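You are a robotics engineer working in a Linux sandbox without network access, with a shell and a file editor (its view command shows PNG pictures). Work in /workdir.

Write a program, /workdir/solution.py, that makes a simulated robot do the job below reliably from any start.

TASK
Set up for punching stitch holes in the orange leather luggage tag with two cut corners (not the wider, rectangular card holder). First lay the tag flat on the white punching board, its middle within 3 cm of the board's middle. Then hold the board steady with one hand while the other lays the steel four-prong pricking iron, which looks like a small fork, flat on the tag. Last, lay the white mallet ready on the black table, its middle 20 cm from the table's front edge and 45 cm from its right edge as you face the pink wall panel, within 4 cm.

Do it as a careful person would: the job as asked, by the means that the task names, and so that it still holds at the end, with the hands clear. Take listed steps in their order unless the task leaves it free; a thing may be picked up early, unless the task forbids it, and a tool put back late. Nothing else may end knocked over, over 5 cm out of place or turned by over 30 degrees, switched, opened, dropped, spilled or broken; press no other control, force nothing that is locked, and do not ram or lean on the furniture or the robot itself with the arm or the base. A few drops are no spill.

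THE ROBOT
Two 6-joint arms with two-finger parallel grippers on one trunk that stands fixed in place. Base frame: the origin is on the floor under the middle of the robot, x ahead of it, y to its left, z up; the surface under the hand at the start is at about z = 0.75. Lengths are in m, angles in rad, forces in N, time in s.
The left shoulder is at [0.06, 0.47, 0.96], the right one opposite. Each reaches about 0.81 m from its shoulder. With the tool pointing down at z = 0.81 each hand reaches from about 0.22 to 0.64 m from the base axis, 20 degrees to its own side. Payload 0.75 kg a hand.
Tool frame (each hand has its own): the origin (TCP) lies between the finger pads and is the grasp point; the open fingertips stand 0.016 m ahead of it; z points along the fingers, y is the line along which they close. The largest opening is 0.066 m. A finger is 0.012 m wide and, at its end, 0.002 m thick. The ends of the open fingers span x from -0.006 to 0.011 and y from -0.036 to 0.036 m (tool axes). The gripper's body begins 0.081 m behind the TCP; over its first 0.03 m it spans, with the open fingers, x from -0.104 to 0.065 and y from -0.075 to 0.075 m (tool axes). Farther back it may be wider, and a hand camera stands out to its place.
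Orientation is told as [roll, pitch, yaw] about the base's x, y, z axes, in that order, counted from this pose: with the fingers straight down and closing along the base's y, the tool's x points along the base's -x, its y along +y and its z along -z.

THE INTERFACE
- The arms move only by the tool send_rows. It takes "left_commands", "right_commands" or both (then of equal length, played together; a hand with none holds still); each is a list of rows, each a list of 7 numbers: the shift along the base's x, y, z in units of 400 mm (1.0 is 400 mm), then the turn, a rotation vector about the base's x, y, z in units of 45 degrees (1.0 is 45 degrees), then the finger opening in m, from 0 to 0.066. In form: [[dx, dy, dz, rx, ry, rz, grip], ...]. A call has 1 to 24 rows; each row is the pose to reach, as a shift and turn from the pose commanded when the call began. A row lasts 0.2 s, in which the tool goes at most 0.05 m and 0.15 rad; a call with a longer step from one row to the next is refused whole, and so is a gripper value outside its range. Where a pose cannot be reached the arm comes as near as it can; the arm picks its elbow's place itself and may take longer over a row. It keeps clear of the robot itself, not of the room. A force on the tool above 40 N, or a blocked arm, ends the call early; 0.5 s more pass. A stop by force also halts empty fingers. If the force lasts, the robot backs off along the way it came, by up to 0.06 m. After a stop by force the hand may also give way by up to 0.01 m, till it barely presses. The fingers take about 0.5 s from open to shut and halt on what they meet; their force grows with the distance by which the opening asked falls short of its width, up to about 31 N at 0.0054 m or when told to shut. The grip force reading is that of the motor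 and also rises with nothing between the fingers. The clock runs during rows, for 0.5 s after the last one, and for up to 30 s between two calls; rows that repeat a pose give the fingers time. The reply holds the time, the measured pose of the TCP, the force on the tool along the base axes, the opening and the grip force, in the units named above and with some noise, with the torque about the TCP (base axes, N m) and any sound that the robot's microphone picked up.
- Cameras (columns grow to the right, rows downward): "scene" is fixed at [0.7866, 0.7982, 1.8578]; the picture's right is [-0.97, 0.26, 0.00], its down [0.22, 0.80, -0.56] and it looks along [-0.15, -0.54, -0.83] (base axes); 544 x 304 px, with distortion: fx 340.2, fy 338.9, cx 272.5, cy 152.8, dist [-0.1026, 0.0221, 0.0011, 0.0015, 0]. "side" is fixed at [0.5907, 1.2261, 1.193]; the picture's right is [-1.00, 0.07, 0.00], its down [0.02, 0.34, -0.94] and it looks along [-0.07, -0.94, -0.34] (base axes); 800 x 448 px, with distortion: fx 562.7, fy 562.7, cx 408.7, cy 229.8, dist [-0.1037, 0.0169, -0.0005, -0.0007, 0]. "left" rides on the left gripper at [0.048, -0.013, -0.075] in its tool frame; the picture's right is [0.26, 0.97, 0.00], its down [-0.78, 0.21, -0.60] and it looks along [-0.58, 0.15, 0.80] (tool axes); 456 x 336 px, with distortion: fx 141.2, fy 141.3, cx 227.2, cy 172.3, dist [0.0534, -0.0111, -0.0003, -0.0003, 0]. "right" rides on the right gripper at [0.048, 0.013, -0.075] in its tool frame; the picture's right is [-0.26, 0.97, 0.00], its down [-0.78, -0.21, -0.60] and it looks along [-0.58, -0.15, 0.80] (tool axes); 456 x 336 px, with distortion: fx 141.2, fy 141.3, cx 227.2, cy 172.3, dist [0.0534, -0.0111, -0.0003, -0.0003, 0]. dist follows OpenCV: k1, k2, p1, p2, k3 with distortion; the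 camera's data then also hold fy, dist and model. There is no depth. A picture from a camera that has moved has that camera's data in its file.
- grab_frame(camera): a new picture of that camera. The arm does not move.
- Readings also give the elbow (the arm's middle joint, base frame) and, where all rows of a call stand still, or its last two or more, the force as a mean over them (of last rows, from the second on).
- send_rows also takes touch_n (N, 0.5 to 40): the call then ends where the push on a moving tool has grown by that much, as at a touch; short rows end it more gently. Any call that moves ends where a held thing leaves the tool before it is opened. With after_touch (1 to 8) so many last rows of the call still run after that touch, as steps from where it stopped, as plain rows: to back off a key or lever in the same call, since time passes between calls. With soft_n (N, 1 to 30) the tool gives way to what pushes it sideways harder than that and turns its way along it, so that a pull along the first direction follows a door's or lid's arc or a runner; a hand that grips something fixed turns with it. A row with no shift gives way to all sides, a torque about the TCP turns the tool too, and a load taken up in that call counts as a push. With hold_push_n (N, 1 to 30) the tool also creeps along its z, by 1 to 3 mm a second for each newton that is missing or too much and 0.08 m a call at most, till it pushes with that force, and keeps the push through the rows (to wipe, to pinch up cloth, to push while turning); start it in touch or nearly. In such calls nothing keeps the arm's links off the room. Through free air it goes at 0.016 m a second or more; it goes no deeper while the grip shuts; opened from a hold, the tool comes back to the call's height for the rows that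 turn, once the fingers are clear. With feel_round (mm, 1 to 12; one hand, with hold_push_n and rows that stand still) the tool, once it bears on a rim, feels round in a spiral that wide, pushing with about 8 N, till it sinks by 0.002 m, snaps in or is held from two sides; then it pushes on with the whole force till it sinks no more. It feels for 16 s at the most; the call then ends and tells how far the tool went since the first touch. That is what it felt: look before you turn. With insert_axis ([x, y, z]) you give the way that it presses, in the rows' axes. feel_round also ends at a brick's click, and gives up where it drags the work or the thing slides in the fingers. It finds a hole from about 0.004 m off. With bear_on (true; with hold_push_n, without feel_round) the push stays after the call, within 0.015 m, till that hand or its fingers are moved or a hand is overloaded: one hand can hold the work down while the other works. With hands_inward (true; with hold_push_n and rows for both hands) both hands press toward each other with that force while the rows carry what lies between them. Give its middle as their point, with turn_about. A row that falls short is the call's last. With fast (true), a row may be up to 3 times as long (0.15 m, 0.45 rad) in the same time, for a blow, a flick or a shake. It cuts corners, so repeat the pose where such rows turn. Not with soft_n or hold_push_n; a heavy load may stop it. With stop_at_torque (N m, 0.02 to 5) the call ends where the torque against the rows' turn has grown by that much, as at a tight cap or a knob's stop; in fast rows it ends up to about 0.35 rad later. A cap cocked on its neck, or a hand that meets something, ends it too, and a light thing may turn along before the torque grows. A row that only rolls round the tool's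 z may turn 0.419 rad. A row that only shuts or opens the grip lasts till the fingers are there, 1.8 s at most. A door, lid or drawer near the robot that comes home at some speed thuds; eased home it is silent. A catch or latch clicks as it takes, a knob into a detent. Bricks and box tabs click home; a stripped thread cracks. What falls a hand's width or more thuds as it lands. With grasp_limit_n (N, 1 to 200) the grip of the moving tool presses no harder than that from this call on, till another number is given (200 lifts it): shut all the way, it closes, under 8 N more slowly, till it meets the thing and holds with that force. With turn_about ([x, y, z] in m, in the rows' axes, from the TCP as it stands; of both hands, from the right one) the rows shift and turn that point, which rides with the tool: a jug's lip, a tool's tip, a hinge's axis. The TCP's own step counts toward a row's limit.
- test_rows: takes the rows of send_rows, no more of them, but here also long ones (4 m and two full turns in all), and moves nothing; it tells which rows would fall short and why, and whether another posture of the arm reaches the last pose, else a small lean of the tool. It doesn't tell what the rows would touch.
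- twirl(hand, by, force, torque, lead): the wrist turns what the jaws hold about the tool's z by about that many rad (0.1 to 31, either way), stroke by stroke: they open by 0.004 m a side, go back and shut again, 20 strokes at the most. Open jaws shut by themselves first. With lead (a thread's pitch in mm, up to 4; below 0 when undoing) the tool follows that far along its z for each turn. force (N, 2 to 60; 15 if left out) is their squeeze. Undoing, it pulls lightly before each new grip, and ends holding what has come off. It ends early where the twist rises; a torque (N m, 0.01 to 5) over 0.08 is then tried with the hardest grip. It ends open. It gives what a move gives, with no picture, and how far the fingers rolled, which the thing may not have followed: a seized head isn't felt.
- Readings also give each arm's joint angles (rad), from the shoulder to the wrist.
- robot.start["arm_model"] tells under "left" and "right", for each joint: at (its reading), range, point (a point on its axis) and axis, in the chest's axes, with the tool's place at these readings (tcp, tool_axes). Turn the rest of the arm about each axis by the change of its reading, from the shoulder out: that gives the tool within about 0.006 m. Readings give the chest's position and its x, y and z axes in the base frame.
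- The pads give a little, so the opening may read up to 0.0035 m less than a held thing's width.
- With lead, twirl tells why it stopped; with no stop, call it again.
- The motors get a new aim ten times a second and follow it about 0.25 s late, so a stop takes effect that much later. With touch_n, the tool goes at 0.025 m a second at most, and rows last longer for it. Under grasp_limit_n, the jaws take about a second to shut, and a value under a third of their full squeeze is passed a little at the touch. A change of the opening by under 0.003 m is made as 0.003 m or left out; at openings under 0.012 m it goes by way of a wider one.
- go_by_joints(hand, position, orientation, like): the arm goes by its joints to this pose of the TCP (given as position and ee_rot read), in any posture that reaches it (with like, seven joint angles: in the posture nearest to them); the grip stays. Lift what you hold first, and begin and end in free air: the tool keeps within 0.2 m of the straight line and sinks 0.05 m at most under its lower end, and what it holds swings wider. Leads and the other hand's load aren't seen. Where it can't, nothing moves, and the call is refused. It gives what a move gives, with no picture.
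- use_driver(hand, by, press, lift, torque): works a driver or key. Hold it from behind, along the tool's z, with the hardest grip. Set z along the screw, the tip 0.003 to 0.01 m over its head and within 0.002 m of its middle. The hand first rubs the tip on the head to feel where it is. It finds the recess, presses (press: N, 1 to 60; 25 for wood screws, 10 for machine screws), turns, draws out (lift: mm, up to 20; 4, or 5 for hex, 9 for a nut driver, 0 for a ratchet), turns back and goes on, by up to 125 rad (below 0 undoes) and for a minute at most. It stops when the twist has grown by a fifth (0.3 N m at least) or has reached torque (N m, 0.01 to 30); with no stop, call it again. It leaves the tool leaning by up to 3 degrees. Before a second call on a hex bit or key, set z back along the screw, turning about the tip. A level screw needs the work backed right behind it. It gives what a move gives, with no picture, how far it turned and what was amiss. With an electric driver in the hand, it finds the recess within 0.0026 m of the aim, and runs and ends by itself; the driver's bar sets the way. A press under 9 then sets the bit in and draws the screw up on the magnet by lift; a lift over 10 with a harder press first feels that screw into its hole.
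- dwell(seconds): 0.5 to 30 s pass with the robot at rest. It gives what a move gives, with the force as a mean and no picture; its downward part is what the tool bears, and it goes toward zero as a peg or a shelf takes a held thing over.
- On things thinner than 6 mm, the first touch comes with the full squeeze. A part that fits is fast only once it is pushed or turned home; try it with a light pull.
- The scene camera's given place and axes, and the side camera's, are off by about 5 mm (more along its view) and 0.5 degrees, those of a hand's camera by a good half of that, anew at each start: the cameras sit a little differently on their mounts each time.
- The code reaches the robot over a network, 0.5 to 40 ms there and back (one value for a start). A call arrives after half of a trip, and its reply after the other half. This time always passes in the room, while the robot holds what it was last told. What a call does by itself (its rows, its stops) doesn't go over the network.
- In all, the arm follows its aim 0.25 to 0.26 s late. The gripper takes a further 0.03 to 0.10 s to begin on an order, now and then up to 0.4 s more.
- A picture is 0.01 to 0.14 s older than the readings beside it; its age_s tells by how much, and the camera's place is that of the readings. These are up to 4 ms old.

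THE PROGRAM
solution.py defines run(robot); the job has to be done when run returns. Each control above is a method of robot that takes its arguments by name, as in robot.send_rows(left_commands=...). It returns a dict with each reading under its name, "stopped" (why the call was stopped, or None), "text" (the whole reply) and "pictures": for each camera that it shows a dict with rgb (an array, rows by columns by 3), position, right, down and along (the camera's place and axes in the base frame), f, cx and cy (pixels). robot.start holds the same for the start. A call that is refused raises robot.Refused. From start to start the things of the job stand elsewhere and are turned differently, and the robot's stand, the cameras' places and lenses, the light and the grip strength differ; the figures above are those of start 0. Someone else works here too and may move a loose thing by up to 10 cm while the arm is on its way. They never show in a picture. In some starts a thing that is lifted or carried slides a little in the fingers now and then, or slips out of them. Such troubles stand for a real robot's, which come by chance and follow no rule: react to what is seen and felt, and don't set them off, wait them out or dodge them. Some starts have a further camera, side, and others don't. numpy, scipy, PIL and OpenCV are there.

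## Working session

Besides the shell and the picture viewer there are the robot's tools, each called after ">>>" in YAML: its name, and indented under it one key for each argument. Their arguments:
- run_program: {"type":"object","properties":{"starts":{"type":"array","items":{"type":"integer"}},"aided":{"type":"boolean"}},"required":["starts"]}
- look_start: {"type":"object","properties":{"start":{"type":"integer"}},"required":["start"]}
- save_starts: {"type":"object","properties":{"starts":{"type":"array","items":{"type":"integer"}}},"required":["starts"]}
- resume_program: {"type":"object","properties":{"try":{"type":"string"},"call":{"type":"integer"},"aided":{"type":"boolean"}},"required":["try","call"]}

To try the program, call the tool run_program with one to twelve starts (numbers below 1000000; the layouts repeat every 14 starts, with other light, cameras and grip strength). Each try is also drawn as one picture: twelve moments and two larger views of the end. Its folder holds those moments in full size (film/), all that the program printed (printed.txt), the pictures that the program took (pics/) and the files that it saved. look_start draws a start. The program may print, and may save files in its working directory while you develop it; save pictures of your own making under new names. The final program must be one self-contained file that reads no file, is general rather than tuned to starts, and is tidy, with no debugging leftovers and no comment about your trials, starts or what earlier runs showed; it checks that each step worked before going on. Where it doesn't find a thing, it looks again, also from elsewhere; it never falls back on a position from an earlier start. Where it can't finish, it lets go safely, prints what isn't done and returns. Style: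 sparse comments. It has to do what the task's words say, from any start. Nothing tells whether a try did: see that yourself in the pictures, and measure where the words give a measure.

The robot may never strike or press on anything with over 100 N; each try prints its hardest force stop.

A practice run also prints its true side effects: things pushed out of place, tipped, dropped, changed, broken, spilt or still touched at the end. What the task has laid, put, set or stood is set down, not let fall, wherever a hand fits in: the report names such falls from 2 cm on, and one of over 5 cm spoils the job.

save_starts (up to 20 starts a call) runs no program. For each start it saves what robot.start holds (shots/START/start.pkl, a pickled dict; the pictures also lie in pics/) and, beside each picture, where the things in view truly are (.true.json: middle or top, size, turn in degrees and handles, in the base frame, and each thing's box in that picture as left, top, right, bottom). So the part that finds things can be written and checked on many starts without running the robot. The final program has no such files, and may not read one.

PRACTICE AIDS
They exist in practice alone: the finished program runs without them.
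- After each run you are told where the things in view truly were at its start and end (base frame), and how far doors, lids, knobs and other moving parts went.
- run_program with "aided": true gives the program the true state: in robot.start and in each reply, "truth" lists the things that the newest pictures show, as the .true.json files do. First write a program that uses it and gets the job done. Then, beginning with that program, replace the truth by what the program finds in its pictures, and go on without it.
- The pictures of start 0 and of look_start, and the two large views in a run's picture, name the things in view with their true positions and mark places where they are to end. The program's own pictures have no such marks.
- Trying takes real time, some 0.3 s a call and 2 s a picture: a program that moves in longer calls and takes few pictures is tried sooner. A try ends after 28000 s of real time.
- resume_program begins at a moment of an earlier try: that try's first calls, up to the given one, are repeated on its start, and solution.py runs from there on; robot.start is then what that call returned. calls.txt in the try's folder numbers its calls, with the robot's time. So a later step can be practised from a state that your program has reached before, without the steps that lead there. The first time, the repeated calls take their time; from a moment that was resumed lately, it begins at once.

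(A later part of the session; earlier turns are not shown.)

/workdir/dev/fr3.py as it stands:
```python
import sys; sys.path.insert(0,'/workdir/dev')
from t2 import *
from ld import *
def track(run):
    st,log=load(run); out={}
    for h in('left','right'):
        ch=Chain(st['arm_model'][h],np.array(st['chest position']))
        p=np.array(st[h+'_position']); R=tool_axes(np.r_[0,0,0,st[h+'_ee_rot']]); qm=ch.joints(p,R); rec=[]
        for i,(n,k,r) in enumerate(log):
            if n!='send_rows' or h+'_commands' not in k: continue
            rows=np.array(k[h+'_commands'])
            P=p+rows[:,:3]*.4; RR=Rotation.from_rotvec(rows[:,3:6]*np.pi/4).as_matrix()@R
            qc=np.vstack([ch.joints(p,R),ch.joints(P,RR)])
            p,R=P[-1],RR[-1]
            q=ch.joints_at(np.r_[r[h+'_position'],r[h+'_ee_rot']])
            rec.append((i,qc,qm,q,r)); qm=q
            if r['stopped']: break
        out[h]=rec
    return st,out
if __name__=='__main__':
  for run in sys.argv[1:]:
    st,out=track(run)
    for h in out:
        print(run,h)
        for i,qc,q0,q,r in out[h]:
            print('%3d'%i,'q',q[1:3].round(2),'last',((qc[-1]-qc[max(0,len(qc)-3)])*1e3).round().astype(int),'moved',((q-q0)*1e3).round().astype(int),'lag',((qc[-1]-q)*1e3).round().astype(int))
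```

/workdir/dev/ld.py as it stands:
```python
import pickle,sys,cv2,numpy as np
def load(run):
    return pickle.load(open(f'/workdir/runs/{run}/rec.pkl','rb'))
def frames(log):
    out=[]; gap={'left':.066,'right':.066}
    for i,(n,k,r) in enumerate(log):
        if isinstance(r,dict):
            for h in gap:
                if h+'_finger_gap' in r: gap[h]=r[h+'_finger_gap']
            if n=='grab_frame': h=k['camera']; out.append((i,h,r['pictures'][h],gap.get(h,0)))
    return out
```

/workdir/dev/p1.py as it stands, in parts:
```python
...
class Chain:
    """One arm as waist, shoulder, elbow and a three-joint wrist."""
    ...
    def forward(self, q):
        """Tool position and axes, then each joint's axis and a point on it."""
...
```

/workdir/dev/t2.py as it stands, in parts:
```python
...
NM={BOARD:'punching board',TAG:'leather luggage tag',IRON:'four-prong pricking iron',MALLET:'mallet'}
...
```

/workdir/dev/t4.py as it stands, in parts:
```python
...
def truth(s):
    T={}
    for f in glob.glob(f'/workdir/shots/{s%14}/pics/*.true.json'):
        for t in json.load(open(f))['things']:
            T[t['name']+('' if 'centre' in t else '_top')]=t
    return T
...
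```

```bash
cd /workdir && cat > dev/fr4.py <<'E'
import sys; sys.path.insert(0,'/workdir/dev')
from fr3 import *
def jac(ch,q):
    p,R,ax,pt=ch.forward(q); return np.array([np.r_[np.cross(a,p-o),a] for a,o in zip(ax,pt)])
for run in sys.argv[1:]:
    st,out=track(run)
    for h in out:
        ch=Chain(st['arm_model'][h],np.array(st['chest position'])); print(run,h)
        A=[];b=[]
        for i,qc,q0,q,r in out[h]:
            if r['stopped']: continue
            J=jac(ch,q); tau=J@np.r_[r[h+'_contact_force'],r[h+'_torque']]
            # cartesian lag = J^T C tau + const
            pc,Rc=ch.forward(qc[-1])[:2]; p,R=ch.forward(q)[:2]
            d=np.r_[pc-p,Rotation.from_matrix(Rc@R.T).as_rotvec()]
            w=np.r_[1,1,1,.2,.2,.2][:,None]
            A.append(w*np.c_[J.T*tau,np.eye(6)]); b.append(w[:,0]*d)
            print('%3d'%i,'q',q[1:3].round(2),'last',((qc[-1]-qc[max(0,len(qc)-3)])*1e3).round().astype(int),'tau',tau.round(2))
        A=np.vstack(A);b=np.concatenate(b); x=np.linalg.lstsq(A,b,rcond=None)[0]
        print('compliance mrad/Nm',(x[:6]*1e3).round(1),'const',(x[6:]*1e3).round(1),'res mm',((A@x-b).reshape(-1,6).std(0)*1e3).round(1))
E
python3 dev/fr4.py 004_start0; python3 dev/fr4.py 004_start6 | grep compl
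```

```text
004_start0 left
  0 q [-0.01  1.82] last [ 80 -67  90   0 -25  80] tau [-0.46 -0.26 -4.3  -0.31 -2.32 -0.03]
  4 q [0.62 1.13] last [-61  34 -39  26 -12 -47] tau [ 1.91  1.13  5.06 -0.46  3.61 -0.03]
  6 q [0.07 1.86] last [ 52 -73  97 -22 -26  25] tau [-1.41 -0.3  -4.38  0.04 -2.68  0.03]
  8 q [0.32 1.53] last [-21  27 -33 -23   3 110] tau [-0.15  1.2   5.   -0.04  2.63  0.05]
 10 q [0.05 1.82] last [ 67 -41  42 -76 -18   5] tau [ 0.53  0.31 -4.11 -0.5  -2.28 -0.01]
 12 q [0.   1.88] last [ 34  -3   6 -21  40 157] tau [ 1.17  0.72 -2.94 -0.68 -2.6  -0.03]
 14 q [0.74 0.78] last [ -38  141 -202   49   65   30] tau [-1.85  2.01  5.6   0.57  4.21  0.  ]
 16 q [0.31 1.45] last [  18  -48   72   52  -21 -108] tau [-0.14 -0.01 -4.27 -0.22 -2.67  0.01]
 18 q [0.39 1.31] last [ -17   10  -16   -9   11 -270] tau [0.54 1.13 4.8  0.22 2.65 0.01]
 19 q [0.42 1.26] last [  -9    1   -2   -3   -3 -136] tau [ 0.48  1.25  4.45  0.18  2.47 -0.  ]
 21 q [0.5 1.4] last [ 43  23  34  29 -61  33] tau [-0.23 -2.06 -2.07 -0.04 -0.17 -0.03]
 23 q [0.28 1.44] last [-16 -20   4 -12  10 107] tau [ 0.14 -0.35 -4.85 -0.04 -3.25 -0.01]
 25 q [-0.01  1.82] last [ 88 -62  82   0 -26  89] tau [ 0.15 -0.35 -4.33  0.08 -2.21 -0.02]
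compliance mrad/Nm [ -0.   -3.1   1.7  -9.7  -3.4 -19.6] const [ -0.2  -0.   -2.6  -3.7 -13.8   5.9] res mm [1.3 2.2 2.1 1.6 4.1 1.6]
004_start0 right
  1 q [0.   1.82] last [-76 -75  86   0 -13 -76] tau [ 0.49  0.03 -4.32  0.26 -2.42  0.03]
 26 q [0.58 1.27] last [ 48  50 -49  15 -28 138] tau [ 0.27  1.77  5.81 -0.24  3.85 -0.07]
 28 q [-0.26  2.25] last [ 21 -67  81 -44 -31 -61] tau [ 0.14 -0.08 -4.26 -0.29 -2.01  0.11]
 30 q [0.68 0.93] last [  34  152 -214   -9  133  -69] tau [-2.64  1.98  6.16  0.43  4.32  0.04]
 32 q [-0.1   2.01] last [-114 -103  141  125  -80 -139] tau [-0.84  0.23 -4.14  0.47 -2.19 -0.07]
 34 q [0.24 1.56] last [ 70  34 -42 -64   7 -19] tau [-0.44  1.66  5.62  0.13  2.8   0.06]
 36 q [0.78 0.73] last [ -87   78 -120   84   99 -166] tau [ 2.08  2.74  6.7  -0.66  5.01  0.02]
 38 q [0.3  1.47] last [-33 -61  90 -52 -20  55] tau [ 0.05 -0.32 -5.17  0.14 -3.07 -0.06]
 40 q [0.39 1.31] last [ 18  10 -15   7  10 270] tau [-0.47  1.21  5.28 -0.17  2.78 -0.03]
 41 q [0.42 1.26] last [ 10   1  -2   2  -3 136] tau [-0.55  1.67  5.9  -0.19  3.07 -0.06]
 43 q [0.5  1.41] last [-43  23  36 -30 -63 -31] tau [ 0.31 -2.41 -2.12  0.08  0.04  0.09]
 45 q [0.28 1.45] last [  16  -19    3   12   10 -108] tau [-0.54  0.1  -4.42 -0.35 -3.51 -0.02]
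 47 q [0.48 1.63] last [ 46  49  32  -1 -86  45] tau [-0.28 -1.95 -2.25 -0.02 -0.35  0.02]
 48 q [0.62 1.66] last [ -1  38   0   0 -32   1] tau [ 0.1  -2.76 -2.73 -0.05 -0.41 -0.09]
 49 q [0.62 1.66] last [-5  6 -8  7  9 -5] tau [0.36 0.   3.3  0.08 1.8  0.01]
 50 q [0.63 1.65] last [-1  4 -7  1 -3 -6] tau [ 0.68  1.2   5.34  0.11  2.69 -0.05]
 51 q [0.63 1.65] last [ 1 -1  2  0 -9 -3] tau [-0.13 -0.12  2.99 -0.02  2.3   0.05]
 53 q [0.7  1.65] last [ -5  55  10   1 -72   0] tau [ 0.37 -2.44 -1.8   0.03 -0.03 -0.06]
 54 q [0.7  1.67] last [ 1  2 10 -6 -2  9] tau [ 0.35 -2.62 -2.77  0.1  -0.56 -0.04]
compliance mrad/Nm [ -1.   -5.1   1.8 -17.8  -3.6 -51.2] const [ 0.4  0.4 -3.5 -2.  -1.4 -2.1] res mm [1.8 2.2 2.1 2.  3.6 1.5]
compliance mrad/Nm [ -0.3  -3.7   1.1  -2.2  -3.6 -13.9] const [  0.5  -0.4  -1.9  -1.  -10.7   4. ] res mm [1.5 1.8 2.  2.1 3.5 1.6]
compliance mrad/Nm [ -0.6  -5.2   2.1  -2.   -4.4 -52.7] const [ 0.6  0.1 -3.2 -0.9 -4.  -0.9] res mm [2.1 2.1 2.2 2.2 3.6 1.4]
```

```bash
cd /workdir && python3 - <<'E'
import sys; sys.path.insert(0,'dev')
from t4 import *
st=pickle.load(open('shots/0/start.pkl','rb')); print(st['arm_model']['left']['range'])
for s in range(14):
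    T=truth(s); t=T['black work table_top']['top']
    print(s,'front %.2f goal (%.2f %.2f)'%(t[0]-.44,t[0]-.24,t[1]-.168),*['%s(%.3f %.3f %4d)'%(k.name[:2],*T[n]['centre'][:2],T[n]['yaw']) for k,n in NM.items()])
E
python3 - <<'E'
import cv2
im=cv2.imread('/workdir/runs/004_start0/pics/'+sorted(__import__('os').listdir('/workdir/runs/004_start0/pics'))[0]) if 0 else None
import sys; sys.path.insert(0,'/workdir/dev')
from ld import *; import mont
st,log=load('004_start0'); fr=frames(log)
d={i:np.ascontiguousarray(p['rgb'][...,::-1]) for i,h,p,g in fr}
a=cv2.resize(d[69][20:260,330:600],None,fx=2.8,fy=2.8,interpolation=cv2.INTER_CUBIC)
b=np.vstack([d[52],d[68]])
cv2.imwrite('/tmp/m.png',np.hstack([a,b]))
E
```

```text
[[-3.05433, 3.05433], [-1.81514, 1.22173], [0.0, 0.0], [0.03491, 3.10669], [-3.05433, 3.05433], [-1.8326, 2.19911], [-3.05433, 3.05433]]
0 front 0.27 goal (0.47 -0.16) bo(0.416 0.014 -174) ta(0.329 -0.167    0) pr(0.373 0.188  -24) ma(0.590 0.178   31)
1 front 0.17 goal (0.37 -0.16) bo(0.417 0.012  175) ta(0.284 -0.183    0) pr(0.377 0.138    2) ma(0.261 0.245  168)
2 front 0.22 goal (0.42 -0.21) bo(0.453 -0.025 -178) ta(0.386 -0.234    0) pr(0.367 0.098  -19) ma(0.372 0.253  170)
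3 front 0.17 goal (0.37 -0.11) bo(0.312 0.074  -10) ta(0.291 -0.188    0) pr(0.306 0.254  -45) ma(0.359 0.458   40)
4 front 0.17 goal (0.37 -0.16) bo(0.370 0.010    0) ta(0.403 -0.131    0) pr(0.223 0.184    5) ma(0.295 0.304 -173)
5 front 0.22 goal (0.42 -0.21) bo(0.348 -0.042    0) ta(0.273 -0.334    0) pr(0.308 0.107   27) ma(0.555 0.101  -23)
6 front 0.17 goal (0.37 -0.16) bo(0.426 0.008  176) ta(0.371 -0.175    0) pr(0.380 0.170   97) ma(0.349 0.317  142)
7 front 0.27 goal (0.47 -0.16) bo(0.496 0.026 -175) ta(0.491 -0.264    0) pr(0.297 0.057  -76) ma(0.391 0.258   19)
8 front 0.22 goal (0.42 -0.16) bo(0.389 0.015  170) ta(0.273 -0.149    0) pr(0.468 0.187   67) ma(0.310 0.241 -140)
9 front 0.17 goal (0.37 -0.11) bo(0.358 0.079  172) ta(0.308 -0.137    0) pr(0.248 0.212 -154) ma(0.494 0.343   24)
10 front 0.17 goal (0.37 -0.21) bo(0.334 -0.035   -4) ta(0.316 -0.275    0) pr(0.398 0.099   44) ma(0.277 0.146  122)
11 front 0.17 goal (0.37 -0.11) bo(0.370 0.060    0) ta(0.263 -0.147    0) pr(0.314 0.183   23) ma(0.368 0.355  120)
12 front 0.22 goal (0.42 -0.16) bo(0.420 0.010    0) ta(0.380 -0.192    0) pr(0.393 0.160  111) ma(0.378 0.428  106)
13 front 0.12 goal (0.32 -0.16) bo(0.276 0.036  -82) ta(0.339 -0.217    0) pr(0.240 0.323   85) ma(0.370 0.235   97)
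```

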